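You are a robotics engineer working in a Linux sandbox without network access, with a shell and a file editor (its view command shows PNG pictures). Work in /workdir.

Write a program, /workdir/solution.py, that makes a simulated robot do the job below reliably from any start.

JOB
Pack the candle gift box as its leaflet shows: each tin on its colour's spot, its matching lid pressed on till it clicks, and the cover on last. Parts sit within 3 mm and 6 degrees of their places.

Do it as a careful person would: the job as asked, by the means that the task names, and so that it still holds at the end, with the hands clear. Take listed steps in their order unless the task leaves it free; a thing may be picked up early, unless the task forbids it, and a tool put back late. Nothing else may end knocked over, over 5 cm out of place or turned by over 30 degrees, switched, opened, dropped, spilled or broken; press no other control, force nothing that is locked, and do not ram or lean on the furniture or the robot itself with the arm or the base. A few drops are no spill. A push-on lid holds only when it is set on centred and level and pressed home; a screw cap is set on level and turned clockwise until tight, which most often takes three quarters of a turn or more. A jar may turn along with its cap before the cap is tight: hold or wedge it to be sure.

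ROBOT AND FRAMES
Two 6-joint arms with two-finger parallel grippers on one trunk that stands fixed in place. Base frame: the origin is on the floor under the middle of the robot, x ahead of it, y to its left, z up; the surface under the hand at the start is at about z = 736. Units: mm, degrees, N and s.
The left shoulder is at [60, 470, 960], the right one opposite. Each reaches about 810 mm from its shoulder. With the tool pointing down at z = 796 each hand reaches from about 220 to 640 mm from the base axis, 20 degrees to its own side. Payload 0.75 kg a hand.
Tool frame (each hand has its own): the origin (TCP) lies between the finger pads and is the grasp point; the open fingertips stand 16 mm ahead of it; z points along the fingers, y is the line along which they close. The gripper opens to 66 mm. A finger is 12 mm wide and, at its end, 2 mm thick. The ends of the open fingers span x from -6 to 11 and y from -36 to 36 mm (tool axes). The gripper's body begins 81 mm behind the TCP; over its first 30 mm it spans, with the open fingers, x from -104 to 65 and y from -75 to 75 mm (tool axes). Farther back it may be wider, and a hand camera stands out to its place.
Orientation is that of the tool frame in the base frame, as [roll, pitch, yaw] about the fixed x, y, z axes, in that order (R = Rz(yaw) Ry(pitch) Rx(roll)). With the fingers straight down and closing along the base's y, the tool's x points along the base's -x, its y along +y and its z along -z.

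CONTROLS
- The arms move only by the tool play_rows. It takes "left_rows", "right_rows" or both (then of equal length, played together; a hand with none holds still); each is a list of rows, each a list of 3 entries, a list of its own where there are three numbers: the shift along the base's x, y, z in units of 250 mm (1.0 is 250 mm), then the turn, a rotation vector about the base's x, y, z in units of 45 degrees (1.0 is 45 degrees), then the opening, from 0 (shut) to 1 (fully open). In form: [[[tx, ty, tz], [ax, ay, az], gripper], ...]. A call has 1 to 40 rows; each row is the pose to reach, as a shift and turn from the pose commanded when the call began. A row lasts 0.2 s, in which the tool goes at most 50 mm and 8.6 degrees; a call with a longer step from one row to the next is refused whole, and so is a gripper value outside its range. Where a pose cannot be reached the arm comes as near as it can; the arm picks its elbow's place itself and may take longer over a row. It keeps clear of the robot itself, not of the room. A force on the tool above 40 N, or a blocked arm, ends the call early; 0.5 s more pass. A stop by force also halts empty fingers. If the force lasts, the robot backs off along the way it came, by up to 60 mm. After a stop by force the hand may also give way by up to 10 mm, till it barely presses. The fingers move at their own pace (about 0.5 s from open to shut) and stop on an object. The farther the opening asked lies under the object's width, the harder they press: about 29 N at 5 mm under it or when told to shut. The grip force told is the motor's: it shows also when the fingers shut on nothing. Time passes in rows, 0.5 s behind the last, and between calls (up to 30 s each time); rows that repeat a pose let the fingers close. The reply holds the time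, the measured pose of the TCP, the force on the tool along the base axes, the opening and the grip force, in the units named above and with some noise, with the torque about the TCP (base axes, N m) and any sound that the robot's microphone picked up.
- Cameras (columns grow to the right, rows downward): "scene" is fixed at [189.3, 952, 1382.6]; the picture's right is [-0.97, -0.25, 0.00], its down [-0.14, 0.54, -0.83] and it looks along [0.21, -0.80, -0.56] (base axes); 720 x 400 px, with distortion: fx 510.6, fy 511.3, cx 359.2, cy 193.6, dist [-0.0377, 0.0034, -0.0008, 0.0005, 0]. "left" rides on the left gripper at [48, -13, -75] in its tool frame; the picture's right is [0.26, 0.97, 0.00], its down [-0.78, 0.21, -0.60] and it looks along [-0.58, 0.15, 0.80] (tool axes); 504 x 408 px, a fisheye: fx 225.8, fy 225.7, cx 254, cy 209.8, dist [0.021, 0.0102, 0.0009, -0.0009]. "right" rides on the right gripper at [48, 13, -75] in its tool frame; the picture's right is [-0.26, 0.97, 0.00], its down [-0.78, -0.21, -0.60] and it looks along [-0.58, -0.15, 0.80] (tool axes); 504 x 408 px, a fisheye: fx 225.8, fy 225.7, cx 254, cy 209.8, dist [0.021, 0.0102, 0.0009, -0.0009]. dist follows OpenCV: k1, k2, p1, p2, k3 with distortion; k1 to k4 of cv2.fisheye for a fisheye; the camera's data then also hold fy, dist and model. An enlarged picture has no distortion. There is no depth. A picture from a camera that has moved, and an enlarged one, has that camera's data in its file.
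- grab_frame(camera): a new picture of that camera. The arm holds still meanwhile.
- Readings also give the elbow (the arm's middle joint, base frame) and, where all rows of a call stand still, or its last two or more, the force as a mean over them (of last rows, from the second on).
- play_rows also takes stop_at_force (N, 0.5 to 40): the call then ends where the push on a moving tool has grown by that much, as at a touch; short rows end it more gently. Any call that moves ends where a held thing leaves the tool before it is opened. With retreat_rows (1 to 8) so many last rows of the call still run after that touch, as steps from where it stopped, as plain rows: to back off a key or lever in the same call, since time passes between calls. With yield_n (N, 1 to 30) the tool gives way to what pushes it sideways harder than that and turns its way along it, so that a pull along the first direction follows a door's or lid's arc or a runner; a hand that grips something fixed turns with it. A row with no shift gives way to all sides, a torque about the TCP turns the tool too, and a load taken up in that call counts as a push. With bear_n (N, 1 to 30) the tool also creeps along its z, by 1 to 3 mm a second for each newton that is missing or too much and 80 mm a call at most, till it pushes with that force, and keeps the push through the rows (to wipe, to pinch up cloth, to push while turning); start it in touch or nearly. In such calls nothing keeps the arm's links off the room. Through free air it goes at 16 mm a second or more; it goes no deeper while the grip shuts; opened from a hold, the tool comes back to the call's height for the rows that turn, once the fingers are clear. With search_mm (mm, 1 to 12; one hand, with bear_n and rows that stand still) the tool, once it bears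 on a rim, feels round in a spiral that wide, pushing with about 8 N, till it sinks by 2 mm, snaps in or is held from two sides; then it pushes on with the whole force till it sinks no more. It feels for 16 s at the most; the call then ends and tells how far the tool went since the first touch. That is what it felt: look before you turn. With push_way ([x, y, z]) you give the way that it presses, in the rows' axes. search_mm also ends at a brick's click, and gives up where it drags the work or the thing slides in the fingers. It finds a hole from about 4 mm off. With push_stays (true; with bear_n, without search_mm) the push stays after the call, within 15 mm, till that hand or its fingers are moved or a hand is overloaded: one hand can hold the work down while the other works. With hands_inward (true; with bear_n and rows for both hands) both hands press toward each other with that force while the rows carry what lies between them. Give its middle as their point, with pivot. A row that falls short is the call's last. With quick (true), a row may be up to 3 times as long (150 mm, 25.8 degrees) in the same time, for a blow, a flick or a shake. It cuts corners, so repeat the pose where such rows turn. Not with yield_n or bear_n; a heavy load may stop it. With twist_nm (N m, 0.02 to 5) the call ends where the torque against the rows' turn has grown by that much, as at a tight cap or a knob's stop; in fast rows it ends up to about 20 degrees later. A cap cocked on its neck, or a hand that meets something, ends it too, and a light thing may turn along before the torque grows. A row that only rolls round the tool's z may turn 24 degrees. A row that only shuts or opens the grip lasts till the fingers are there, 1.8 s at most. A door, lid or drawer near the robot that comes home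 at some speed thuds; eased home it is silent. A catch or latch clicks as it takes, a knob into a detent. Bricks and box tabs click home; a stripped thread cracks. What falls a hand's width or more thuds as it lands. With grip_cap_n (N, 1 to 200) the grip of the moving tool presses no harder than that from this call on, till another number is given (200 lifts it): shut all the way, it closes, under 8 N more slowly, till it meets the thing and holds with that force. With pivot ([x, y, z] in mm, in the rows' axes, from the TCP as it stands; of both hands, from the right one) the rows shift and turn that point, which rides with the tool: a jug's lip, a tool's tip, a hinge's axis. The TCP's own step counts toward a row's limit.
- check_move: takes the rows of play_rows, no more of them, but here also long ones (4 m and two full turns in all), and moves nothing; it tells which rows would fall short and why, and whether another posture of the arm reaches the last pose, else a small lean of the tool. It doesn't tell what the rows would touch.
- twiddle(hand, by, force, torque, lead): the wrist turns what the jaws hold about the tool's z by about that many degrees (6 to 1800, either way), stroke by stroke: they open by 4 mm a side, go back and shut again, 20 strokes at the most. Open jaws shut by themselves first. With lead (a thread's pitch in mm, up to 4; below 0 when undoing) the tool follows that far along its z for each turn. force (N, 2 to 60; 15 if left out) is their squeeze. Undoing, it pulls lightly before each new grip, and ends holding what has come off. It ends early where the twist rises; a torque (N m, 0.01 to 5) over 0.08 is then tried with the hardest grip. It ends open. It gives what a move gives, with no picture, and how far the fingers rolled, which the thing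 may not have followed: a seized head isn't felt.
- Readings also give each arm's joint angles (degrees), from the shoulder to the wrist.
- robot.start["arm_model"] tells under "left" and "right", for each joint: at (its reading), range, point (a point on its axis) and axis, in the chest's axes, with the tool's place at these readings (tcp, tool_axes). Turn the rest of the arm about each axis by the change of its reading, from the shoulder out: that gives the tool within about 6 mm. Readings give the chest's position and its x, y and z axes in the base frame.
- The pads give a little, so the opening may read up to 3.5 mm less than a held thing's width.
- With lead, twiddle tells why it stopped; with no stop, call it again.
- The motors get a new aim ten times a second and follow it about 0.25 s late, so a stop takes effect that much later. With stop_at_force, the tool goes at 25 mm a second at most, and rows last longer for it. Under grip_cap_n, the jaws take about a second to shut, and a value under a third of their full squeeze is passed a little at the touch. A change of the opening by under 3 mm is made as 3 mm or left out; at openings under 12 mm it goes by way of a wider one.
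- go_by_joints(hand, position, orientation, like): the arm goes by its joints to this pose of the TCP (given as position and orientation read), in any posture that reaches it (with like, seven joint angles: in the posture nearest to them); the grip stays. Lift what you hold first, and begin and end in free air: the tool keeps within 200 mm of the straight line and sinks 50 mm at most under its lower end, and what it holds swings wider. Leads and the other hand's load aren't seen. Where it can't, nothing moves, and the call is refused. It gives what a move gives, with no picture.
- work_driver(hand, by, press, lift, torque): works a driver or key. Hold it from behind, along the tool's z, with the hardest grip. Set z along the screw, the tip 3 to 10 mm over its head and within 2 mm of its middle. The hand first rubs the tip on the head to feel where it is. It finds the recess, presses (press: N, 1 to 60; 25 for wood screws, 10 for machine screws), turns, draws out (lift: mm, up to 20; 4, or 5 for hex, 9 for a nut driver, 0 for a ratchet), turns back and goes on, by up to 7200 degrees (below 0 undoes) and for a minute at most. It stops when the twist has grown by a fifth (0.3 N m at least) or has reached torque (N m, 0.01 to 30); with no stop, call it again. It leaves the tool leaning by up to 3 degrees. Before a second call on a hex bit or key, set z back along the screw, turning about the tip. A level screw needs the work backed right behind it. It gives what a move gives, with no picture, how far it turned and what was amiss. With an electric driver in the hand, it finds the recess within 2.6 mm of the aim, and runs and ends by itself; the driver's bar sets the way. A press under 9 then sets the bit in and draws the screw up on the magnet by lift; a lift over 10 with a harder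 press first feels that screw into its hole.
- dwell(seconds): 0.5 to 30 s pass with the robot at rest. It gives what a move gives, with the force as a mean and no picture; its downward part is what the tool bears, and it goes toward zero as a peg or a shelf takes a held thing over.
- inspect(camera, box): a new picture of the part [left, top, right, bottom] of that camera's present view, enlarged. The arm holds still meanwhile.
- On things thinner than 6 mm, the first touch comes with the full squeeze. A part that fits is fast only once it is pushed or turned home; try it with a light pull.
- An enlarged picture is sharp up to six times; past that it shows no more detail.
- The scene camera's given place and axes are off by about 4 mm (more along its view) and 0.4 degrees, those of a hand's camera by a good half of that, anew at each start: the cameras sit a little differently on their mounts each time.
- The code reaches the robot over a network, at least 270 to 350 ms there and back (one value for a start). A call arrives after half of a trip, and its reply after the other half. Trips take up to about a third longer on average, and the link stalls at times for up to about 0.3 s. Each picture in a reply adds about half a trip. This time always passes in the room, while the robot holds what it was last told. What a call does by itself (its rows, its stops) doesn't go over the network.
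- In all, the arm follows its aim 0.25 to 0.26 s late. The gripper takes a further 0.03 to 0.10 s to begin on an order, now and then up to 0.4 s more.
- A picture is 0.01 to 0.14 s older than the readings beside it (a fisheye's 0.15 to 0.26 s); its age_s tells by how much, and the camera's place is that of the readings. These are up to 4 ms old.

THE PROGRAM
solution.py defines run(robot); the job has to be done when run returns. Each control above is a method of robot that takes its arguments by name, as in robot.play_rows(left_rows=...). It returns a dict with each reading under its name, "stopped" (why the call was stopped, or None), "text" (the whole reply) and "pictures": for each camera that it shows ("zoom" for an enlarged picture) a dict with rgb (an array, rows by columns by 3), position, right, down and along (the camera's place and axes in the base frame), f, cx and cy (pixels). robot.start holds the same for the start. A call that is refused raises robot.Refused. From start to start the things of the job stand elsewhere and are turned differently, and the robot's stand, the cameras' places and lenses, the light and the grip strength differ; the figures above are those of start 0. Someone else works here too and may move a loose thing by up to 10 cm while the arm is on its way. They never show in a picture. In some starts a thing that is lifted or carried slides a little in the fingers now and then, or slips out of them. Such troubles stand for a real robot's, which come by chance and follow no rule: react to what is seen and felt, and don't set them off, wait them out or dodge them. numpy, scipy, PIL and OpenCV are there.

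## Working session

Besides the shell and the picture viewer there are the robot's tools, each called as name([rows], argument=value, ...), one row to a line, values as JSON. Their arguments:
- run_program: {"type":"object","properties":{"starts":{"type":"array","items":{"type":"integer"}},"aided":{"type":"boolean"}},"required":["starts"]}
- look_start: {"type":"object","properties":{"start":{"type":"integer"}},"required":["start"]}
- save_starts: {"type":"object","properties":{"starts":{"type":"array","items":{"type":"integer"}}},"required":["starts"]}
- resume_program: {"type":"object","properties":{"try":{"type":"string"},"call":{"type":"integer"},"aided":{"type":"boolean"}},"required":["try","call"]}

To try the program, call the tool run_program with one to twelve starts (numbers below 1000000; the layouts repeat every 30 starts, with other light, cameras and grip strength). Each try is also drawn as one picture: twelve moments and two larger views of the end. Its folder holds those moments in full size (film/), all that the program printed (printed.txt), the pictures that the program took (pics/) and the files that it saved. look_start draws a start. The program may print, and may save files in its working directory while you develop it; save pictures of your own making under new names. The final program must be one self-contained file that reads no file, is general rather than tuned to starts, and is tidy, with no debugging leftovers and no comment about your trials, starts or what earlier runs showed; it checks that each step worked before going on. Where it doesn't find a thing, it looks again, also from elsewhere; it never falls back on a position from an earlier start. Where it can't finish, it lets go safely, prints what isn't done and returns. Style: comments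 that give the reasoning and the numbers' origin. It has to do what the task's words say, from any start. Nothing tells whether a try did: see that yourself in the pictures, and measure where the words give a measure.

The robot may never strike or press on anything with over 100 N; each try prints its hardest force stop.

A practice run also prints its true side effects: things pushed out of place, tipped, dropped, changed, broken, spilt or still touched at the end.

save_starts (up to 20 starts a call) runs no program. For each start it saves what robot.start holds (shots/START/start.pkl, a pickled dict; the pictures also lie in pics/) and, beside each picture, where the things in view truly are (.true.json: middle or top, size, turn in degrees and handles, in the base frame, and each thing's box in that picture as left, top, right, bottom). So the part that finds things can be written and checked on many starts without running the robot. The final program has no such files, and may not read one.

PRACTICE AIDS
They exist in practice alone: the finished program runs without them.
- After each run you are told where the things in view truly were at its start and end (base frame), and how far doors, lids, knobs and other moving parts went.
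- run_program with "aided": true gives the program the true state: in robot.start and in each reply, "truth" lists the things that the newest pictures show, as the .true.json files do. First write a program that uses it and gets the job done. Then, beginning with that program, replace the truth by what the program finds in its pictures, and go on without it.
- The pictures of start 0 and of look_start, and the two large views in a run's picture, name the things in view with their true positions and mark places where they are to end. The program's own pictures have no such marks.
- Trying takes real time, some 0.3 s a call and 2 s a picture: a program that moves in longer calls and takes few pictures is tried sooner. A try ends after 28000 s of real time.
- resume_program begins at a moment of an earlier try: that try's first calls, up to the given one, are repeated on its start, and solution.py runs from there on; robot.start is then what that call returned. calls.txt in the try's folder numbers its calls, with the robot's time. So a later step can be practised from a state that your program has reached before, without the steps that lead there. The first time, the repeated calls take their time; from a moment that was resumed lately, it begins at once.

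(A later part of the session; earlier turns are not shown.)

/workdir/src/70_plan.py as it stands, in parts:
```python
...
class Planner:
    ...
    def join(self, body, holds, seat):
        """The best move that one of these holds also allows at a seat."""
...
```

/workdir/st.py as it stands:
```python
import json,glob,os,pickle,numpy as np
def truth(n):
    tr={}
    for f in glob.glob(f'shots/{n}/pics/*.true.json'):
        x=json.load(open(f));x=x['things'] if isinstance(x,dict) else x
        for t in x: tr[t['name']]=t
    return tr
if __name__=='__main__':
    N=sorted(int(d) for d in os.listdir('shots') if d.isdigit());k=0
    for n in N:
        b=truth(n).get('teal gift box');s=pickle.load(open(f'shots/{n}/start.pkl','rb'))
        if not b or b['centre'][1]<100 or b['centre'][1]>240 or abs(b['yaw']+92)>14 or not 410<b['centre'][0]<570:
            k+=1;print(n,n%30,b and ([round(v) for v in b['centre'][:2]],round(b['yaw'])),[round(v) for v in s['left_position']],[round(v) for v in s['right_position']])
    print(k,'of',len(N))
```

run_program(starts=[20,21,22,23,24,25,26,27,28,29])

```text
start 20: the program ran to its end; ended at 1395 s after 735 calls; force stops 0; side effects: none; picture: runs/033_start20/film.png
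truly, at the start (base frame, mm): teal gift box middle [486.0, 168.0, 750.0], turned -90.0 degrees; long divider middle [361.0, 430.0, 753.0], turned -91.0 degrees; short divider middle [325.0, 431.0, 753.0], turned -91.0 degrees; short divider middle [289.0, 432.0, 753.0], turned -91.0 degrees; purple candle tin middle [594.0, -76.0, 754.0], turned -128.0 degrees; pink candle tin middle [423.0, -172.0, 754.0], turned -108.0 degrees; yellow candle tin middle [605.0, -157.0, 754.0], turned -95.0 degrees; green candle tin middle [510.0, -79.0, 754.0], turned -77.0 degrees; blue candle tin middle [538.0, 6.0, 754.0], turned -66.0 degrees; orange candle tin middle [513.0, -163.0, 754.0], turned -43.0 degrees; long matchbox middle [354.0, 244.0, 755.0], turned -109.0 degrees; teal box cover middle [490.0, 422.0, 762.0], turned -80.0 degrees; purple tin lid middle [337.0, -14.0, 741.0], turned -95.0 degrees; pink tin lid middle [432.0, -81.0, 741.0], turned -93.0 degrees; yellow tin lid middle [328.0, -167.0, 741.0], turned -79.0 degrees; green tin lid middle [322.0, 128.0, 741.0], turned -90.0 degrees
truly, at the end (base frame, mm): teal gift box middle [488.0, 167.0, 750.0], turned -90.0 degrees; teal box cover middle [488.0, 166.0, 777.0], turned -90.0 degrees; divider rack middle [322.0, 431.0, 740.0], turned -91.0 degrees; brass wing nut middle [328.0, -538.0, 744.0], turned -76.0 degrees; red tip plug middle [338.0, -399.0, 745.0], turned -88.0 degrees; blue candle middle [269.0, 643.0, 794.0], turned -88.0 degrees; mould tube middle [334.0, -321.0, 769.0], turned -88.0 degrees; yellow candle middle [315.0, 644.0, 794.0], turned -88.0 degrees; red candle middle [223.0, 641.0, 794.0], turned -88.0 degrees; red tip plug middle [416.0, -396.0, 745.0], turned -88.0 degrees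; green candle middle [177.0, 639.0, 794.0], turned -88.0 degrees; mould tube middle [412.0, -317.0, 769.0], turned -88.0 degrees; mould stand middle [421.0, -604.0, 790.0], turned -88.0 degrees; candle rack middle [269.0, 671.0, 744.0], turned -88.0 degrees; red tip plug middle [494.0, -393.0, 745.0], turned -88.0 degrees; brass candle cup middle [266.0, 699.0, 754.0], turned -88.0 degrees
The gift box is packed.

start 21: the program ran to its end; ended at 1711 s after 862 calls; force stops 0; side effects: none; picture: runs/033_start21/film.png
truly, at the start (base frame, mm): teal gift box middle [532.0, 138.0, 753.0], turned -97.0 degrees; long divider middle [465.0, 402.0, 756.0], turned -85.0 degrees; short divider middle [429.0, 399.0, 756.0], turned -85.0 degrees; short divider middle [393.0, 395.0, 756.0], turned -85.0 degrees; purple candle tin middle [643.0, -121.0, 758.0], turned -137.0 degrees; pink candle tin middle [429.0, -189.0, 758.0], turned -122.0 degrees; yellow candle tin middle [605.0, -199.0, 758.0], turned -97.0 degrees; green candle tin middle [553.0, -117.0, 758.0], turned -86.0 degrees; blue candle tin middle [538.0, -33.0, 758.0], turned -62.0 degrees; orange candle tin middle [515.0, -204.0, 758.0], turned -48.0 degrees; long matchbox middle [384.0, 211.0, 758.0], turned -65.0 degrees; teal box cover middle [583.0, 399.0, 765.0], turned -95.0 degrees; purple tin lid middle [372.0, -19.0, 744.0], turned -102.0 degrees; pink tin lid middle [437.0, -106.0, 744.0], turned -92.0 degrees; yellow tin lid middle [352.0, -182.0, 744.0], turned -95.0 degrees; green tin lid middle [404.0, 92.0, 744.0], turned -86.0 degrees
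truly, at the end (base frame, mm): teal gift box middle [531.0, 138.0, 753.0], turned -97.0 degrees; teal box cover middle [532.0, 138.0, 781.0], turned -96.0 degrees; red tip plug middle [316.0, -409.0, 748.0], turned -95.0 degrees; brass wing nut middle [290.0, -545.0, 747.0], turned -83.0 degrees; mould tube middle [323.0, -330.0, 772.0], turned -95.0 degrees; red tip plug middle [394.0, -416.0, 748.0], turned -95.0 degrees; mould tube middle [400.0, -337.0, 772.0], turned -95.0 degrees; divider rack middle [425.0, 399.0, 743.0], turned -84.0 degrees; mould stand middle [374.0, -623.0, 794.0], turned -95.0 degrees; red tip plug middle [472.0, -422.0, 748.0], turned -95.0 degrees; mould tube middle [478.0, -343.0, 772.0], turned -95.0 degrees; candle rack middle [379.0, 661.0, 747.0], turned -95.0 degrees; pouring plate middle [498.0, -633.0, 753.0], turned -95.0 degrees; red tip plug middle [549.0, -428.0, 748.0], turned -95.0 degrees; plate rest middle [498.0, -633.0, 743.0], turned -95.0 degrees; mould tube middle [556.0, -350.0, 772.0], turned -95.0 degrees
The gift box is packed.

start 22: the program ran to its end; ended at 1315 s after 673 calls; force stops 0; side effects: none; picture: runs/033_start22/film.png
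truly, at the start (base frame, mm): teal gift box middle [457.0, 154.0, 757.0], turned -86.0 degrees; long divider middle [378.0, 396.0, 760.0], turned -93.0 degrees; short divider middle [342.0, 398.0, 760.0], turned -93.0 degrees; short divider middle [306.0, 400.0, 760.0], turned -93.0 degrees; purple candle tin middle [555.0, -113.0, 761.0], turned -133.0 degrees; pink candle tin middle [383.0, -188.0, 761.0], turned -116.0 degrees; yellow candle tin middle [572.0, -204.0, 761.0], turned -113.0 degrees; green candle tin middle [471.0, -109.0, 761.0], turned -82.0 degrees; blue candle tin middle [520.0, -19.0, 761.0], turned -64.0 degrees; orange candle tin middle [467.0, -193.0, 761.0], turned -48.0 degrees; long matchbox middle [337.0, 215.0, 762.0], turned -74.0 degrees; teal box cover middle [497.0, 400.0, 769.0], turned -91.0 degrees; purple tin lid middle [302.0, -16.0, 748.0], turned -100.0 degrees; pink tin lid middle [383.0, -104.0, 748.0], turned -79.0 degrees; yellow tin lid middle [303.0, -180.0, 748.0], turned -94.0 degrees; green tin lid middle [297.0, 90.0, 748.0], turned -106.0 degrees
truly, at the end (base frame, mm): teal gift box middle [457.0, 154.0, 757.0], turned -86.0 degrees; teal box cover middle [458.0, 154.0, 784.0], turned -86.0 degrees; red tip plug middle [271.0, -412.0, 752.0], turned -93.0 degrees; red tip plug middle [348.0, -416.0, 752.0], turned -93.0 degrees; brass wing nut middle [249.0, -549.0, 751.0], turned -81.0 degrees; mould tube middle [274.0, -333.0, 776.0], turned -93.0 degrees; divider rack middle [339.0, 399.0, 747.0], turned -91.0 degrees; mould tube middle [352.0, -337.0, 776.0], turned -93.0 degrees; red tip plug middle [426.0, -420.0, 752.0], turned -93.0 degrees; mould stand middle [335.0, -624.0, 797.0], turned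 -93.0 degrees; mould tube middle [430.0, -341.0, 776.0], turned -93.0 degrees; red tip plug middle [504.0, -424.0, 752.0], turned -93.0 degrees; pouring plate middle [460.0, -630.0, 757.0], turned -93.0 degrees; mould tube middle [508.0, -345.0, 776.0], turned -93.0 degrees; plate rest middle [460.0, -630.0, 747.0], turned -93.0 degrees; mould leaflet middle [638.0, -639.0, 873.0], turned -93.0 degrees
The gift box is packed.

start 23: the program ran to its end; ended at 1464 s after 754 calls; force stops 0; side effects: none; picture: runs/033_start23/film.png
truly, at the start (base frame, mm): teal gift box middle [520.0, 174.0, 754.0], turned -90.0 degrees; long divider middle [443.0, 445.0, 757.0], turned -86.0 degrees; short divider middle [407.0, 442.0, 757.0], turned -86.0 degrees; short divider middle [371.0, 440.0, 757.0], turned -86.0 degrees; purple candle tin middle [633.0, -80.0, 759.0], turned -131.0 degrees; pink candle tin middle [463.0, -160.0, 759.0], turned -114.0 degrees; yellow candle tin middle [720.0, -135.0, 759.0], turned -106.0 degrees; green candle tin middle [542.0, -83.0, 759.0], turned -90.0 degrees; blue candle tin middle [550.0, 6.0, 759.0], turned -63.0 degrees; orange candle tin middle [575.0, -166.0, 759.0], turned -47.0 degrees; long matchbox middle [366.0, 225.0, 759.0], turned -71.0 degrees; teal box cover middle [573.0, 435.0, 766.0], turned -92.0 degrees; purple tin lid middle [369.0, 5.0, 745.0], turned -110.0 degrees; pink tin lid middle [466.0, -76.0, 745.0], turned -82.0 degrees; yellow tin lid middle [352.0, -145.0, 745.0], turned -93.0 degrees; green tin lid middle [382.0, 95.0, 745.0], turned -107.0 degrees
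truly, at the end (base frame, mm): teal gift box middle [521.0, 173.0, 754.0], turned -90.0 degrees; teal box cover middle [521.0, 172.0, 782.0], turned -90.0 degrees; brass wing nut middle [339.0, -525.0, 749.0], turned -79.0 degrees; red tip plug middle [357.0, -387.0, 749.0], turned -91.0 degrees; divider rack middle [404.0, 442.0, 744.0], turned -86.0 degrees; red candle middle [307.0, 658.0, 798.0], turned -91.0 degrees; mould tube middle [359.0, -308.0, 773.0], turned -91.0 degrees; green candle middle [261.0, 659.0, 798.0], turned -91.0 degrees; blue candle middle [353.0, 657.0, 798.0], turned -91.0 degrees; red tip plug middle [435.0, -389.0, 749.0], turned -91.0 degrees; yellow candle middle [399.0, 656.0, 798.0], turned -91.0 degrees; mould stand middle [427.0, -596.0, 795.0], turned -91.0 degrees; mould tube middle [437.0, -310.0, 773.0], turned -91.0 degrees; candle rack middle [355.0, 685.0, 748.0], turned -91.0 degrees; red tip plug middle [513.0, -390.0, 749.0], turned -91.0 degrees; mould tube middle [515.0, -311.0, 773.0], turned -91.0 degrees
Setback: the green tin is not where it was
The gift box is packed.

start 24: the program ran to its end; ended at 1379 s after 714 calls; force stops 0; side effects: none; picture: runs/033_start24/film.png
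truly, at the start (base frame, mm): teal gift box middle [476.0, 111.0, 749.0], turned -107.0 degrees; long divider middle [419.0, 359.0, 751.0], turned -97.0 degrees; short divider middle [383.0, 363.0, 751.0], turned -97.0 degrees; short divider middle [348.0, 368.0, 751.0], turned -97.0 degrees; purple candle tin middle [543.0, -148.0, 753.0], turned -136.0 degrees; pink candle tin middle [359.0, -220.0, 753.0], turned -122.0 degrees; yellow candle tin middle [608.0, -246.0, 753.0], turned -116.0 degrees; green candle tin middle [460.0, -139.0, 753.0], turned -85.0 degrees; blue candle tin middle [469.0, -56.0, 753.0], turned -68.0 degrees; orange candle tin middle [450.0, -222.0, 753.0], turned -51.0 degrees; long matchbox middle [317.0, 175.0, 753.0], turned -86.0 degrees; teal box cover middle [524.0, 370.0, 761.0], turned -93.0 degrees; purple tin lid middle [308.0, -36.0, 739.0], turned -88.0 degrees; pink tin lid middle [379.0, -127.0, 739.0], turned -96.0 degrees; yellow tin lid middle [275.0, -209.0, 739.0], turned -94.0 degrees; green tin lid middle [331.0, 58.0, 739.0], turned -103.0 degrees
truly, at the end (base frame, mm): teal gift box middle [478.0, 109.0, 749.0], turned -107.0 degrees; teal box cover middle [478.0, 108.0, 776.0], turned -107.0 degrees; red tip plug middle [318.0, -438.0, 743.0], turned -96.0 degrees; mould tube middle [327.0, -359.0, 767.0], turned -96.0 degrees; red tip plug middle [241.0, -429.0, 743.0], turned -96.0 degrees; red candle middle [286.0, 616.0, 792.0], turned -96.0 degrees; blue candle middle [332.0, 611.0, 792.0], turned -96.0 degrees; mould tube middle [250.0, -351.0, 767.0], turned -96.0 degrees; green candle middle [241.0, 621.0, 792.0], turned -96.0 degrees; red tip plug middle [396.0, -447.0, 743.0], turned -96.0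 degrees; yellow candle middle [378.0, 606.0, 792.0], turned -96.0 degrees; mould tube middle [405.0, -368.0, 767.0], turned -96.0 degrees; brass wing nut middle [210.0, -565.0, 743.0], turned -84.0 degrees; divider rack middle [379.0, 364.0, 739.0], turned -97.0 degrees; mould stand middle [292.0, -644.0, 789.0], turned -96.0 degrees; red tip plug middle [473.0, -456.0, 743.0], turned -96.0 degrees
The gift box is packed.

start 25: the program ran to its end; ended at 1212 s after 632 calls; force stops 0; side effects: none; picture: runs/033_start25/film.png
truly, at the start (base frame, mm): teal gift box middle [479.0, 143.0, 758.0], turned -83.0 degrees; long divider middle [391.0, 392.0, 760.0], turned -87.0 degrees; short divider middle [355.0, 390.0, 760.0], turned -87.0 degrees; short divider middle [319.0, 388.0, 760.0], turned -87.0 degrees; purple candle tin middle [564.0, -128.0, 762.0], turned -128.0 degrees; pink candle tin middle [375.0, -186.0, 762.0], turned -108.0 degrees; yellow candle tin middle [663.0, -146.0, 762.0], turned -88.0 degrees; green candle tin middle [475.0, -119.0, 762.0], turned -83.0 degrees; blue candle tin middle [499.0, -33.0, 762.0], turned -51.0 degrees; orange candle tin middle [468.0, -202.0, 762.0], turned -46.0 degrees; long matchbox middle [351.0, 209.0, 762.0], turned -85.0 degrees; teal box cover middle [512.0, 391.0, 770.0], turned -90.0 degrees; purple tin lid middle [306.0, -26.0, 748.0], turned -109.0 degrees; pink tin lid middle [394.0, -104.0, 748.0], turned -101.0 degrees; yellow tin lid middle [282.0, -184.0, 748.0], turned -97.0 degrees; green tin lid middle [321.0, 73.0, 748.0], turned -97.0 degrees
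truly, at the end (base frame, mm): teal gift box middle [479.0, 142.0, 758.0], turned -83.0 degrees; teal box cover middle [479.0, 141.0, 785.0], turned -83.0 degrees; red tip plug middle [269.0, -419.0, 752.0], turned -94.0 degrees; red tip plug middle [347.0, -424.0, 752.0], turned -94.0 degrees; mould tube middle [275.0, -340.0, 776.0], turned -94.0 degrees; brass wing nut middle [245.0, -555.0, 752.0], turned -82.0 degrees; blue candle middle [315.0, 625.0, 801.0], turned -94.0 degrees; red candle middle [269.0, 628.0, 801.0], turned -94.0 degrees; mould tube middle [353.0, -345.0, 776.0], turned -94.0 degrees; yellow candle middle [361.0, 621.0, 801.0], turned -94.0 degrees; divider rack middle [354.0, 390.0, 748.0], turned -86.0 degrees; green candle middle [223.0, 631.0, 801.0], turned -94.0 degrees; red tip plug middle [425.0, -429.0, 752.0], turned -94.0 degrees; mould tube middle [431.0, -351.0, 776.0], turned -94.0 degrees; mould stand middle [330.0, -631.0, 798.0], turned -94.0 degrees; candle rack middle [318.0, 652.0, 751.0], turned -94.0 degrees
The gift box is packed.

start 26: the program ran to its end; ended at 1296 s after 687 calls; force stops 0; side effects: none; picture: runs/033_start26/film.png
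truly, at the start (base frame, mm): teal gift box middle [502.0, 154.0, 761.0], turned -93.0 degrees; long divider middle [408.0, 410.0, 763.0], turned -91.0 degrees; short divider middle [372.0, 410.0, 763.0], turned -91.0 degrees; short divider middle [336.0, 411.0, 763.0], turned -91.0 degrees; purple candle tin middle [558.0, -120.0, 765.0], turned -131.0 degrees; pink candle tin middle [380.0, -199.0, 765.0], turned -117.0 degrees; yellow candle tin middle [568.0, -203.0, 765.0], turned -94.0 degrees; green candle tin middle [469.0, -121.0, 765.0], turned -83.0 degrees; blue candle tin middle [493.0, -29.0, 765.0], turned -73.0 degrees; orange candle tin middle [479.0, -209.0, 765.0], turned -52.0 degrees; long matchbox middle [382.0, 189.0, 765.0], turned -100.0 degrees; teal box cover middle [520.0, 391.0, 773.0], turned -94.0 degrees; purple tin lid middle [294.0, -25.0, 751.0], turned -77.0 degrees; pink tin lid middle [372.0, -100.0, 751.0], turned -95.0 degrees; yellow tin lid middle [278.0, -184.0, 751.0], turned -93.0 degrees; green tin lid middle [301.0, 71.0, 751.0], turned -80.0 degrees
truly, at the end (base frame, mm): teal gift box middle [503.0, 154.0, 761.0], turned -93.0 degrees; teal box cover middle [502.0, 155.0, 788.0], turned -93.0 degrees; red tip plug middle [263.0, -420.0, 755.0], turned -94.0 degrees; red tip plug middle [341.0, -426.0, 755.0], turned -94.0 degrees; mould tube middle [269.0, -341.0, 779.0], turned -94.0 degrees; mould tube middle [346.0, -347.0, 779.0], turned -94.0 degrees; blue candle middle [310.0, 623.0, 804.0], turned -94.0 degrees; red candle middle [264.0, 626.0, 804.0], turned -94.0 degrees; yellow candle middle [356.0, 620.0, 804.0], turned -94.0 degrees; brass wing nut middle [239.0, -557.0, 755.0], turned -82.0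 degrees; divider rack middle [366.0, 411.0, 751.0], turned -90.0 degrees; green candle middle [218.0, 629.0, 804.0], turned -94.0 degrees; red tip plug middle [419.0, -431.0, 755.0], turned -94.0 degrees; mould tube middle [424.0, -352.0, 779.0], turned -94.0 degrees; mould stand middle [323.0, -633.0, 801.0], turned -94.0 degrees; candle rack middle [313.0, 651.0, 754.0], turned -94.0 degrees
The gift box is packed.

start 27: the program ran to its end; ended at 1578 s after 810 calls; force stops 0; side effects: none; picture: runs/033_start27/film.png
truly, at the start (base frame, mm): teal gift box middle [550.0, 137.0, 750.0], turned -91.0 degrees; long divider middle [443.0, 376.0, 753.0], turned -102.0 degrees; short divider middle [408.0, 383.0, 753.0], turned -102.0 degrees; short divider middle [373.0, 391.0, 753.0], turned -102.0 degrees; purple candle tin middle [612.0, -142.0, 755.0], turned -139.0 degrees; pink candle tin middle [422.0, -205.0, 755.0], turned -117.0 degrees; yellow candle tin middle [591.0, -223.0, 755.0], turned -102.0 degrees; green candle tin middle [517.0, -131.0, 755.0], turned -95.0 degrees; blue candle tin middle [518.0, -36.0, 755.0], turned -67.0 degrees; orange candle tin middle [507.0, -223.0, 755.0], turned -49.0 degrees; long matchbox middle [439.0, 76.0, 755.0], turned -97.0 degrees; teal box cover middle [581.0, 379.0, 762.0], turned -96.0 degrees; purple tin lid middle [339.0, -35.0, 741.0], turned -88.0 degrees; pink tin lid middle [421.0, -112.0, 741.0], turned -97.0 degrees; yellow tin lid middle [324.0, -211.0, 741.0], turned -102.0 degrees; green tin lid middle [345.0, 77.0, 741.0], turned -99.0 degrees
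truly, at the end (base frame, mm): teal gift box middle [552.0, 135.0, 750.0], turned -90.0 degrees; teal box cover middle [552.0, 134.0, 778.0], turned -90.0 degrees; red tip plug middle [301.0, -425.0, 745.0], turned -96.0 degrees; mould tube middle [309.0, -346.0, 769.0], turned -96.0 degrees; red tip plug middle [379.0, -432.0, 745.0], turned -96.0 degrees; brass wing nut middle [273.0, -560.0, 744.0], turned -84.0 degrees; mould tube middle [387.0, -354.0, 769.0], turned -96.0 degrees; yellow candle middle [423.0, 612.0, 794.0], turned -96.0 degrees; divider rack middle [406.0, 384.0, 740.0], turned -102.0 degrees; red tip plug middle [457.0, -440.0, 745.0], turned -96.0 degrees; mould tube middle [464.0, -361.0, 769.0], turned -96.0 degrees; mould stand middle [356.0, -639.0, 791.0], turned -96.0 degrees; candle rack middle [381.0, 645.0, 744.0], turned -96.0 degrees; red tip plug middle [534.0, -447.0, 745.0], turned -96.0 degrees; mould tube middle [542.0, -369.0, 769.0], turned -96.0 degrees; pouring plate middle [480.0, -651.0, 750.0], turned -96.0 degrees
The gift box is packed.

start 28: the program ran to its end; ended at 1315 s after 673 calls; force stops 0; side effects: none; picture: runs/033_start28/film.png
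truly, at the start (base frame, mm): teal gift box middle [474.0, 126.0, 756.0], turned -99.0 degrees; long divider middle [386.0, 376.0, 758.0], turned -80.0 degrees; short divider middle [350.0, 370.0, 758.0], turned -80.0 degrees; short divider middle [315.0, 364.0, 758.0], turned -80.0 degrees; purple candle tin middle [572.0, -134.0, 760.0], turned -138.0 degrees; pink candle tin middle [375.0, -202.0, 760.0], turned -117.0 degrees; yellow candle tin middle [667.0, -163.0, 760.0], turned -113.0 degrees; green candle tin middle [458.0, -123.0, 760.0], turned -87.0 degrees; blue candle tin middle [488.0, -42.0, 760.0], turned -65.0 degrees; orange candle tin middle [459.0, -208.0, 760.0], turned -49.0 degrees; long matchbox middle [318.0, 182.0, 760.0], turned -83.0 degrees; teal box cover middle [522.0, 361.0, 768.0], turned -94.0 degrees; purple tin lid middle [306.0, -19.0, 746.0], turned -91.0 degrees; pink tin lid middle [371.0, -106.0, 746.0], turned -93.0 degrees; yellow tin lid middle [265.0, -190.0, 746.0], turned -95.0 degrees; green tin lid middle [303.0, 71.0, 746.0], turned -103.0 degrees
truly, at the end (base frame, mm): teal gift box middle [473.0, 126.0, 756.0], turned -98.0 degrees; teal box cover middle [472.0, 126.0, 783.0], turned -98.0 degrees; red tip plug middle [337.0, -429.0, 750.0], turned -94.0 degrees; red tip plug middle [259.0, -424.0, 750.0], turned -94.0 degrees; mould tube middle [342.0, -350.0, 774.0], turned -94.0 degrees; mould tube middle [264.0, -345.0, 774.0], turned -94.0 degrees; red tip plug middle [415.0, -434.0, 750.0], turned -94.0 degrees; brass wing nut middle [235.0, -561.0, 750.0], turned -82.0 degrees; mould tube middle [420.0, -355.0, 774.0], turned -94.0 degrees; divider rack middle [350.0, 370.0, 746.0], turned -80.0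 degrees; mould stand middle [320.0, -636.0, 796.0], turned -94.0 degrees; red tip plug middle [492.0, -439.0, 750.0], turned -94.0 degrees; mould tube middle [498.0, -361.0, 774.0], turned -94.0 degrees; pouring plate middle [445.0, -645.0, 756.0], turned -94.0 degrees; plate rest middle [445.0, -645.0, 745.0], turned -94.0 degrees; mould leaflet middle [623.0, -657.0, 872.0], turned -94.0 degrees
Setback: the blue tin is not where it was
The gift box is packed.

start 29: the program ran to its end; ended at 1674 s after 870 calls; force stops 0; side effects: none; picture: runs/033_start29/film.png
truly, at the start (base frame, mm): teal gift box middle [547.0, 129.0, 765.0], turned -108.0 degrees; long divider middle [485.0, 384.0, 768.0], turned -93.0 degrees; short divider middle [449.0, 386.0, 768.0], turned -93.0 degrees; short divider middle [413.0, 388.0, 768.0], turned -93.0 degrees; purple candle tin middle [630.0, -144.0, 770.0], turned -133.0 degrees; pink candle tin middle [438.0, -214.0, 770.0], turned -115.0 degrees; yellow candle tin middle [672.0, -233.0, 770.0], turned -104.0 degrees; green candle tin middle [524.0, -130.0, 770.0], turned -87.0 degrees; blue candle tin middle [594.0, -51.0, 770.0], turned -64.0 degrees; orange candle tin middle [527.0, -216.0, 770.0], turned -51.0 degrees; long matchbox middle [418.0, 196.0, 770.0], turned -108.0 degrees; teal box cover middle [591.0, 374.0, 777.0], turned -95.0 degrees; purple tin lid middle [378.0, -29.0, 756.0], turned -98.0 degrees; pink tin lid middle [441.0, -128.0, 756.0], turned -82.0 degrees; yellow tin lid middle [346.0, -199.0, 756.0], turned -91.0 degrees; green tin lid middle [383.0, 58.0, 756.0], turned -103.0 degrees
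truly, at the end (base frame, mm): teal gift box middle [549.0, 127.0, 765.0], turned -108.0 degrees; teal box cover middle [548.0, 126.0, 792.0], turned -108.0 degrees; red tip plug middle [319.0, -425.0, 760.0], turned -96.0 degrees; mould tube middle [327.0, -346.0, 784.0], turned -96.0 degrees; brass wing nut middle [289.0, -560.0, 759.0], turned -84.0 degrees; red tip plug middle [396.0, -433.0, 760.0], turned -96.0 degrees; mould tube middle [405.0, -354.0, 784.0], turned -96.0 degrees; yellow candle middle [449.0, 611.0, 809.0], turned -96.0 degrees; divider rack middle [446.0, 386.0, 755.0], turned -93.0 degrees; red tip plug middle [474.0, -441.0, 760.0], turned -96.0 degrees; mould stand middle [371.0, -639.0, 805.0], turned -96.0 degrees; mould tube middle [482.0, -362.0, 784.0], turned -96.0 degrees; candle rack middle [407.0, 644.0, 759.0], turned -96.0 degrees; red tip plug middle [551.0, -449.0, 760.0], turned -96.0 degrees; mould tube middle [560.0, -371.0, 784.0], turned -96.0 degrees; pouring plate middle [496.0, -653.0, 765.0], turned -96.0 degrees
Setback: stopped in row 10 (right hand): the held thing left the tool
The gift box is packed.
```

```bash
cd /workdir; ls runs/033_start20 runs/033_start20/film; tail -42 runs/033_start20/calls.txt | cut -c1-130; ls runs/033_start20/pics | tail -30 | tr '\n' ' '; cat runs/033_start20/pics/$(ls runs/033_start20/pics | grep json | tail -1) | head -c 600
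```

```text
runs/033_start20:
calls.txt
film
film.png
pics
printed.txt
solution.py

runs/033_start20/film:
00_0s.png
01_49s.png
02_113s.png
03_160s.png
04_223s.png
05_312s.png
06_488s.png
07_672s.png
08_831s.png
09_975s.png
10_1204s.png
11_1395s.png
694 1319.1 s grab_frame
695 1320.9 s play_rows
696 1323.1 s play_rows
697 1324.8 s play_rows
698 1325.1 s inspect
699 1325.8 s grab_frame
700 1330.6 s play_rows
701 1332.9 s play_rows
702 1333.2 s grab_frame
703 1336.8 s play_rows
704 1337.1 s grab_frame
705 1340.5 s play_rows
706 1340.8 s grab_frame
707 1343.2 s play_rows
708 1343.5 s grab_frame
709 1346.2 s play_rows
710 1348.4 s play_rows
711 1350.6 s play_rows
712 1352.3 s play_rows
713 1354.5 s play_rows
714 1358.8 s play_rows
715 1362.3 s play_rows
716 1362.7 s inspect
717 1363.5 s grab_frame
718 1365.8 s play_rows
719 1366.2 s inspect
720 1366.8 s grab_frame
721 1369.3 s play_rows
722 1371.6 s play_rows
723 1373.0 s play_rows
724 1374.4 s play_rows
725 1376.0 s play_rows
726 1377.5 s play_rows
727 1377.8 s inspect
728 1378.4 s grab_frame
729 1380.1 s play_rows
730 1382.3 s play_rows
731 1384.0 s play_rows
732 1384.3 s inspect
733 1385.0 s grab_frame
734 1390.8 s play_rows
735 1395.2 s play_rows
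752_left.json 752_left.png 756_zoom.json 756_zoom.png 757_left.json 757_left.png 760_left.json 760_left.png 763_left.json 763_left.png 765_left.json 765_left.png 767_left.json 767_left.png 775_zoom.json 775_zoom.png 776_left.json 776_left.png 778_zoom.json 778_zoom.png 779_left.json 779_left.png 786_zoom.json 786_zoom.png 787_left.json 787_left.png 791_zoom.json 791_zoom.png 792_left.json 792_left.png {"position": [480.0, 210.2, 910.4], "right": [0.9747, 0.2232, 0.0101], "down": [0.1809, -0.8145, 0.5512], "along": [0.1313, -0.5355, -0.8343], "f": 225.8, "cx": 254.0, "cy": 209.8, "fy": 225.7, "dist": [0.021, 0.0102, 0.0009, -0.0009], "model": "fisheye", "age_s": 0.241}
```

```bash
cd /workdir && cat > pre.py <<'E'
"""montage of the last look at the contents; prints its call number"""
import sys,glob,os,re,cv2,numpy as np
T=[]
for d in sorted(glob.glob(f'runs/{sys.argv[1]}_*')):
    C=[l.split() for l in open(d+'/calls.txt') if l[0].isdigit()];P=[(int(c[0]),c[3][0]) for c in C if c[3] in('grab_frame','inspect')]
    fs=sorted((f for f in glob.glob(d+'/pics/*.png') if not os.path.basename(f).startswith('000_')),key=lambda f:int(os.path.basename(f).split('_')[0]))
    assert len(fs)==len(P),(len(fs),len(P));k=list(re.finditer('ig{5,}',''.join(p[1] for p in P)))[-1].start()+3
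    print(os.path.basename(d),P[k][0],end='; ');im=cv2.imread(fs[k])[60:320,70:430];cv2.putText(im,d.split('start')[1],(4,20),0,.7,(0,0,255),2);T.append(im)
T+=[T[0]*0]*(-len(T)%4);cv2.imwrite('tmp/v.png',np.vstack([np.hstack(T[i:i+4]) for i in range(0,len(T),4)]))
E
python pre.py 033
```

```text
033_start20 704; 033_start21 791; 033_start22 643; 033_start23 721; 033_start24 682; 033_start25 604; 033_start26 658; 033_start27 777; 033_start28 636; 033_start29 834; 
```

View /workdir/tmp/v.png

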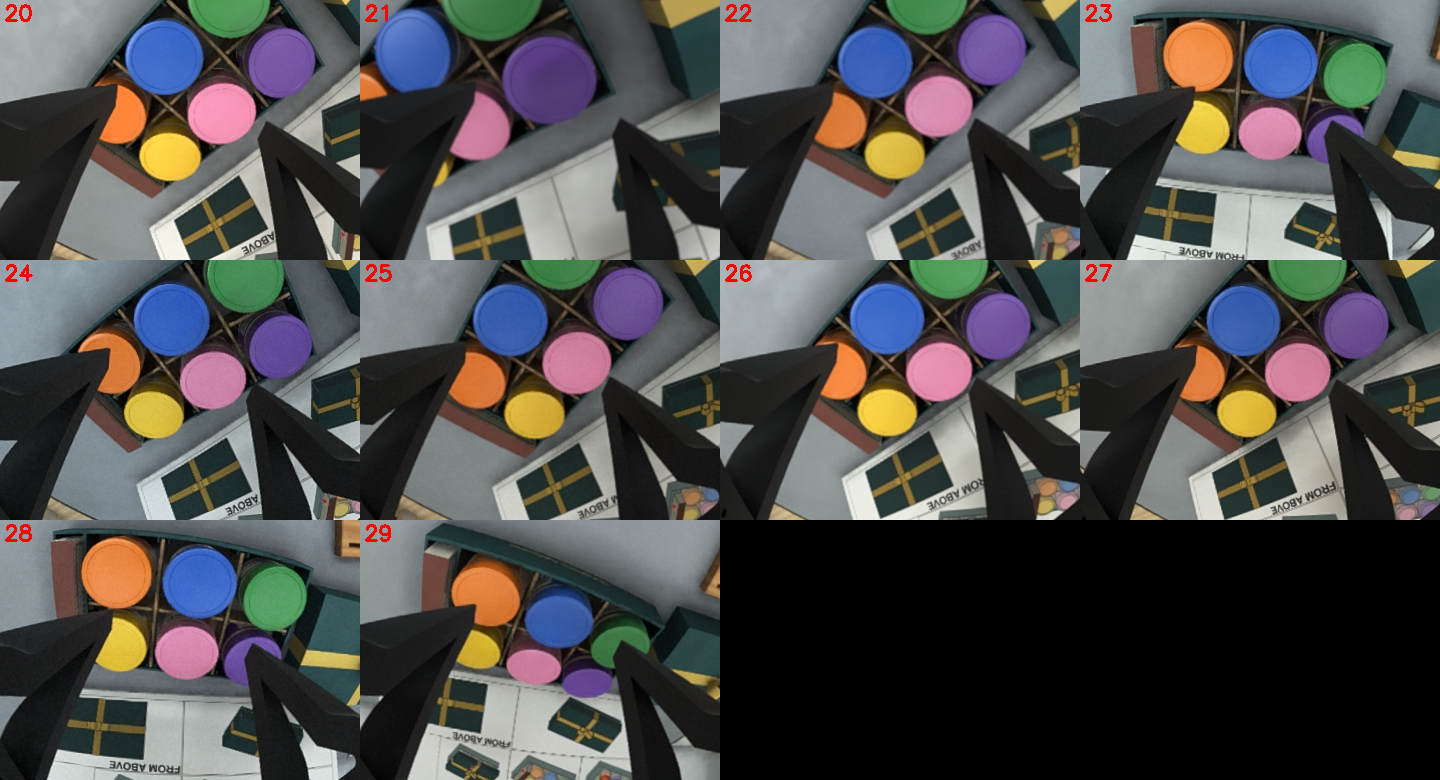

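```bash
cd /workdir && sed -i 's/\[-1\].start()+3/[-1].end()-3/' pre.py && python pre.py 033 && cat > meas.py <<'E'
import numpy as np
def run(robot):
    tr=list(robot.start.get('truth') or [])
    for c in('left','right','scene'): tr+=robot.grab_frame(camera=c).get('truth') or []
    b=[t for t in tr if t['name']=='teal gift box'][0];a=np.radians(b['yaw']);R=np.array([[np.cos(a),np.sin(a)],[-np.sin(a),np.cos(a)]]);z=b['foot_top_z'][0]
    C=("orange","blue","green","yellow","pink","purple");S={c:(-13.5+60.5*(1-i%3),60.5*(i//3-.5)) for i,c in enumerate(C)};o={}
    for t in tr:
        n=t['name'];p=R@(np.array(t['centre'][:2])-b['centre'][:2]);c=n.split()[0];y=None
        if n.endswith('candle tin'): w=(*S[c],24)
        elif n.endswith('tin lid'): w=(*S[c],40)
        elif n=='long matchbox': w,y=(91,0,24),90
        elif n=='long divider': w,y=(-13.5,0,17),0
        elif n=='short divider': w,y=(16.75 if p[0]>-13 else -43.75,0,17),90;n+=str(int(p[0]>-13))
        else: continue
        o[n]=(round(float(np.linalg.norm(np.r_[p,t['centre'][2]-z]-w)),1),max(t['tilt'],0 if y is None else abs((t['yaw']-b['yaw']-y+90)%180-90)))
    print('MEASURED',len(o),'parts; worst',sorted(o.items(),key=lambda x:-x[1][0])[:2],'worst angle',max(v[1] for v in o.values()))
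E
cp meas.py solution.py
```

```text
033_start20 704; 033_start21 833; 033_start22 643; 033_start23 723; 033_start24 682; 033_start25 604; 033_start26 658; 033_start27 777; 033_start28 638; 033_start29 836; 
```

resume_program(try="033_start20", call=704, aided=true)

```text
start 20: the program ran to its end; ended at 1339 s after 3 calls; force stops 0; side effects: none; picture: runs/034_start20/film.png
truly, at the start (base frame, mm): teal gift box middle [486.0, 168.0, 750.0], turned -90.0 degrees; long divider middle [361.0, 430.0, 753.0], turned -91.0 degrees; short divider middle [325.0, 431.0, 753.0], turned -91.0 degrees; short divider middle [289.0, 432.0, 753.0], turned -91.0 degrees; purple candle tin middle [594.0, -76.0, 754.0], turned -128.0 degrees; pink candle tin middle [423.0, -172.0, 754.0], turned -108.0 degrees; yellow candle tin middle [605.0, -157.0, 754.0], turned -95.0 degrees; green candle tin middle [510.0, -79.0, 754.0], turned -77.0 degrees; blue candle tin middle [538.0, 6.0, 754.0], turned -66.0 degrees; orange candle tin middle [513.0, -163.0, 754.0], turned -43.0 degrees; long matchbox middle [354.0, 244.0, 755.0], turned -109.0 degrees; teal box cover middle [490.0, 422.0, 762.0], turned -80.0 degrees; purple tin lid middle [337.0, -14.0, 741.0], turned -95.0 degrees; pink tin lid middle [432.0, -81.0, 741.0], turned -93.0 degrees; yellow tin lid middle [328.0, -167.0, 741.0], turned -79.0 degrees; green tin lid middle [322.0, 128.0, 741.0], turned -90.0 degrees
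truly, at the end (base frame, mm): teal gift box middle [488.0, 167.0, 750.0], turned -90.0 degrees; long divider middle [488.0, 180.0, 751.0], turned -90.0 degrees; short divider middle [489.0, 150.0, 751.0], turned 0.0 degrees; short divider middle [489.0, 210.0, 751.0], turned 0.0 degrees; purple candle tin middle [518.0, 240.0, 757.0], turned -85.0 degrees; pink candle tin middle [519.0, 179.0, 757.0], turned -79.0 degrees; yellow candle tin middle [518.0, 120.0, 757.0], turned -36.0 degrees; blue candle tin middle [457.0, 180.0, 757.0], turned -51.0 degrees; orange candle tin middle [457.0, 120.0, 757.0], turned 1.0 degrees; long matchbox middle [487.0, 76.0, 758.0], turned 0.0 degrees; teal box cover middle [490.0, 422.0, 762.0], turned -80.0 degrees; purple tin lid middle [518.0, 240.0, 774.0], turned -65.0 degrees; pink tin lid middle [519.0, 179.0, 774.0], turned -64.0 degrees; yellow tin lid middle [518.0, 120.0, 774.0], turned -20.0 degrees; green tin lid middle [458.0, 240.0, 774.0], turned -75.0 degrees; blue tin lid middle [457.0, 180.0, 774.0], turned -63.0 degrees
MEASURED 15 parts; worst [('pink candle tin', (2.0, 0)), ('pink tin lid', (1.7, 0))] worst angle 0
```

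resume_program(try="033_start21", call=833, aided=true)

```text
start 21: the program ran to its end; ended at 1657 s after 3 calls; force stops 0; side effects: none; picture: runs/035_start21/film.png
truly, at the start (base frame, mm): teal gift box middle [532.0, 138.0, 753.0], turned -97.0 degrees; long divider middle [465.0, 402.0, 756.0], turned -85.0 degrees; short divider middle [429.0, 399.0, 756.0], turned -85.0 degrees; short divider middle [393.0, 395.0, 756.0], turned -85.0 degrees; purple candle tin middle [643.0, -121.0, 758.0], turned -137.0 degrees; pink candle tin middle [429.0, -189.0, 758.0], turned -122.0 degrees; yellow candle tin middle [605.0, -199.0, 758.0], turned -97.0 degrees; green candle tin middle [553.0, -117.0, 758.0], turned -86.0 degrees; blue candle tin middle [538.0, -33.0, 758.0], turned -62.0 degrees; orange candle tin middle [515.0, -204.0, 758.0], turned -48.0 degrees; long matchbox middle [384.0, 211.0, 758.0], turned -65.0 degrees; teal box cover middle [583.0, 399.0, 765.0], turned -95.0 degrees; purple tin lid middle [372.0, -19.0, 744.0], turned -102.0 degrees; pink tin lid middle [437.0, -106.0, 744.0], turned -92.0 degrees; yellow tin lid middle [352.0, -182.0, 744.0], turned -95.0 degrees; green tin lid middle [404.0, 92.0, 744.0], turned -86.0 degrees
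truly, at the end (base frame, mm): teal gift box middle [531.0, 138.0, 753.0], turned -97.0 degrees; long divider middle [532.0, 151.0, 754.0], turned -97.0 degrees; short divider middle [529.0, 121.0, 754.0], turned -7.0 degrees; short divider middle [536.0, 180.0, 754.0], turned -7.0 degrees; purple candle tin middle [570.0, 208.0, 761.0], turned -116.0 degrees; pink candle tin middle [561.0, 148.0, 761.0], turned -114.0 degrees; yellow candle tin middle [555.0, 88.0, 761.0], turned -73.0 degrees; green candle tin middle [509.0, 214.0, 761.0], turned -62.0 degrees; blue candle tin middle [501.0, 155.0, 761.0], turned -40.0 degrees; orange candle tin middle [495.0, 95.0, 761.0], turned 6.0 degrees; long matchbox middle [520.0, 47.0, 761.0], turned -6.0 degrees; teal box cover middle [583.0, 399.0, 765.0], turned -95.0 degrees; purple tin lid middle [570.0, 208.0, 777.0], turned -77.0 degrees; pink tin lid middle [561.0, 148.0, 777.0], turned -85.0 degrees; yellow tin lid middle [555.0, 88.0, 777.0], turned -38.0 degrees; green tin lid middle [509.0, 214.0, 777.0], turned -121.0 degrees
MEASURED 14 parts; worst [('pink candle tin', (1.7, 0)), ('pink tin lid', (1.7, 0))] worst angle 1.0
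```

save_starts(starts=[50,51,52,53,54,55,56,57,58,59,80,81,82,83,84,85,86,87,88,89])

```text
shots/50: start.pkl, pics/000_scene.true.json, pics/000_right.true.json, pics/000_left.true.json
shots/51: start.pkl, pics/000_scene.true.json, pics/000_right.true.json, pics/000_left.true.json
shots/52: start.pkl, pics/000_scene.true.json, pics/000_right.true.json, pics/000_left.true.json
shots/53: start.pkl, pics/000_scene.true.json, pics/000_right.true.json, pics/000_left.true.json
shots/54: start.pkl, pics/000_scene.true.json, pics/000_right.true.json, pics/000_left.true.json
shots/55: start.pkl, pics/000_scene.true.json, pics/000_right.true.json, pics/000_left.true.json
shots/56: start.pkl, pics/000_scene.true.json, pics/000_right.true.json, pics/000_left.true.json
shots/57: start.pkl, pics/000_scene.true.json, pics/000_right.true.json, pics/000_left.true.json
shots/58: start.pkl, pics/000_scene.true.json, pics/000_right.true.json, pics/000_left.true.json
shots/59: start.pkl, pics/000_scene.true.json, pics/000_right.true.json, pics/000_left.true.json
shots/80: start.pkl, pics/000_scene.true.json, pics/000_right.true.json, pics/000_left.true.json
shots/81: start.pkl, pics/000_scene.true.json, pics/000_right.true.json, pics/000_left.true.json
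shots/82: start.pkl, pics/000_scene.true.json, pics/000_right.true.json, pics/000_left.true.json
shots/83: start.pkl, pics/000_scene.true.json, pics/000_right.true.json, pics/000_left.true.json
shots/84: start.pkl, pics/000_scene.true.json, pics/000_right.true.json, pics/000_left.true.json
shots/85: start.pkl, pics/000_scene.true.json, pics/000_right.true.json, pics/000_left.true.json
shots/86: start.pkl, pics/000_scene.true.json, pics/000_right.true.json, pics/000_left.true.json
shots/87: start.pkl, pics/000_scene.true.json, pics/000_right.true.json, pics/000_left.true.json
shots/88: start.pkl, pics/000_scene.true.json, pics/000_right.true.json, pics/000_left.true.json
shots/89: start.pkl, pics/000_scene.true.json, pics/000_right.true.json, pics/000_left.true.json
```

save_starts(starts=[110,111,112,113,114,115,116,117,118,119,140,141,142,143,144,145,146,147,148,149])

```text
shots/110: start.pkl, pics/000_scene.true.json, pics/000_right.true.json, pics/000_left.true.json
shots/111: start.pkl, pics/000_scene.true.json, pics/000_right.true.json, pics/000_left.true.json
shots/112: start.pkl, pics/000_scene.true.json, pics/000_right.true.json, pics/000_left.true.json
shots/113: start.pkl, pics/000_scene.true.json, pics/000_right.true.json, pics/000_left.true.json
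shots/114: start.pkl, pics/000_scene.true.json, pics/000_right.true.json, pics/000_left.true.json
shots/115: start.pkl, pics/000_scene.true.json, pics/000_right.true.json, pics/000_left.true.json
shots/116: start.pkl, pics/000_scene.true.json, pics/000_right.true.json, pics/000_left.true.json
shots/117: start.pkl, pics/000_scene.true.json, pics/000_right.true.json, pics/000_left.true.json
shots/118: start.pkl, pics/000_scene.true.json, pics/000_right.true.json, pics/000_left.true.json
shots/119: start.pkl, pics/000_scene.true.json, pics/000_right.true.json, pics/000_left.true.json
shots/140: start.pkl, pics/000_scene.true.json, pics/000_right.true.json, pics/000_left.true.json
shots/141: start.pkl, pics/000_scene.true.json, pics/000_right.true.json, pics/000_left.true.json
shots/142: start.pkl, pics/000_scene.true.json, pics/000_right.true.json, pics/000_left.true.json
shots/143: start.pkl, pics/000_scene.true.json, pics/000_right.true.json, pics/000_left.true.json
shots/144: start.pkl, pics/000_scene.true.json, pics/000_right.true.json, pics/000_left.true.json
shots/145: start.pkl, pics/000_scene.true.json, pics/000_right.true.json, pics/000_left.true.json
shots/146: start.pkl, pics/000_scene.true.json, pics/000_right.true.json, pics/000_left.true.json
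shots/147: start.pkl, pics/000_scene.true.json, pics/000_right.true.json, pics/000_left.true.json
shots/148: start.pkl, pics/000_scene.true.json, pics/000_right.true.json, pics/000_left.true.json
shots/149: start.pkl, pics/000_scene.true.json, pics/000_right.true.json, pics/000_left.true.json
```

```bash
cd /workdir && cp old/final_v1.py solution.py; python st.py
```

```text
17 17 ([564, -6], -80) [346, 71, 1022] [431, -366, 1019]
50 20 ([680, -358], -135) [288, -19, 994] [327, -418, 997]
54 24 ([476, 111], -107) [277, 86, 1076] [327, -133, 1052]
59 29 ([547, 129], -108) [332, 122, 1016] [260, -126, 1072]
70 10 ([563, -393], -130) [285, -36, 952] [347, -371, 1014]
72 12 ([566, -2], -90) [285, 50, 1051] [432, -348, 1027]
80 20 ([680, -358], -135) [284, -56, 953] [294, -359, 1052]
84 24 ([476, 111], -107) [322, 149, 1031] [391, -142, 957]
89 29 ([547, 129], -108) [261, 127, 1072] [323, -141, 1040]
100 10 ([517, -217], -130) [188, 472, 914] [187, -468, 913]
109 19 ([286, 844], -45) [365, 445, 1009] [350, -1, 957]
114 24 ([476, 111], -107) [393, 140, 968] [268, -108, 1073]
119 29 ([547, 129], -108) [331, 124, 995] [374, -182, 976]
121 1 ([594, 16], -93) [282, 65, 1048] [300, -189, 1082]
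130 10 ([563, -393], -130) [283, -47, 952] [349, -442, 1071]
132 12 ([566, -2], -90) [349, 56, 1034] [412, -312, 974]
137 17 ([564, -6], -80) [349, 53, 996] [377, -319, 1043]
144 24 ([476, 111], -107) [324, 142, 999] [371, -190, 1009]
149 29 ([547, 129], -108) [276, 88, 1056] [328, -128, 1046]
220 10 ([563, -393], -130) [352, -10, 955] [375, -459, 1002]
227 17 ([564, -6], -80) [341, 90, 984] [420, -274, 1036]
257 17 ([564, -6], -80) [341, 93, 1028] [332, -254, 1048]
22 of 140
```

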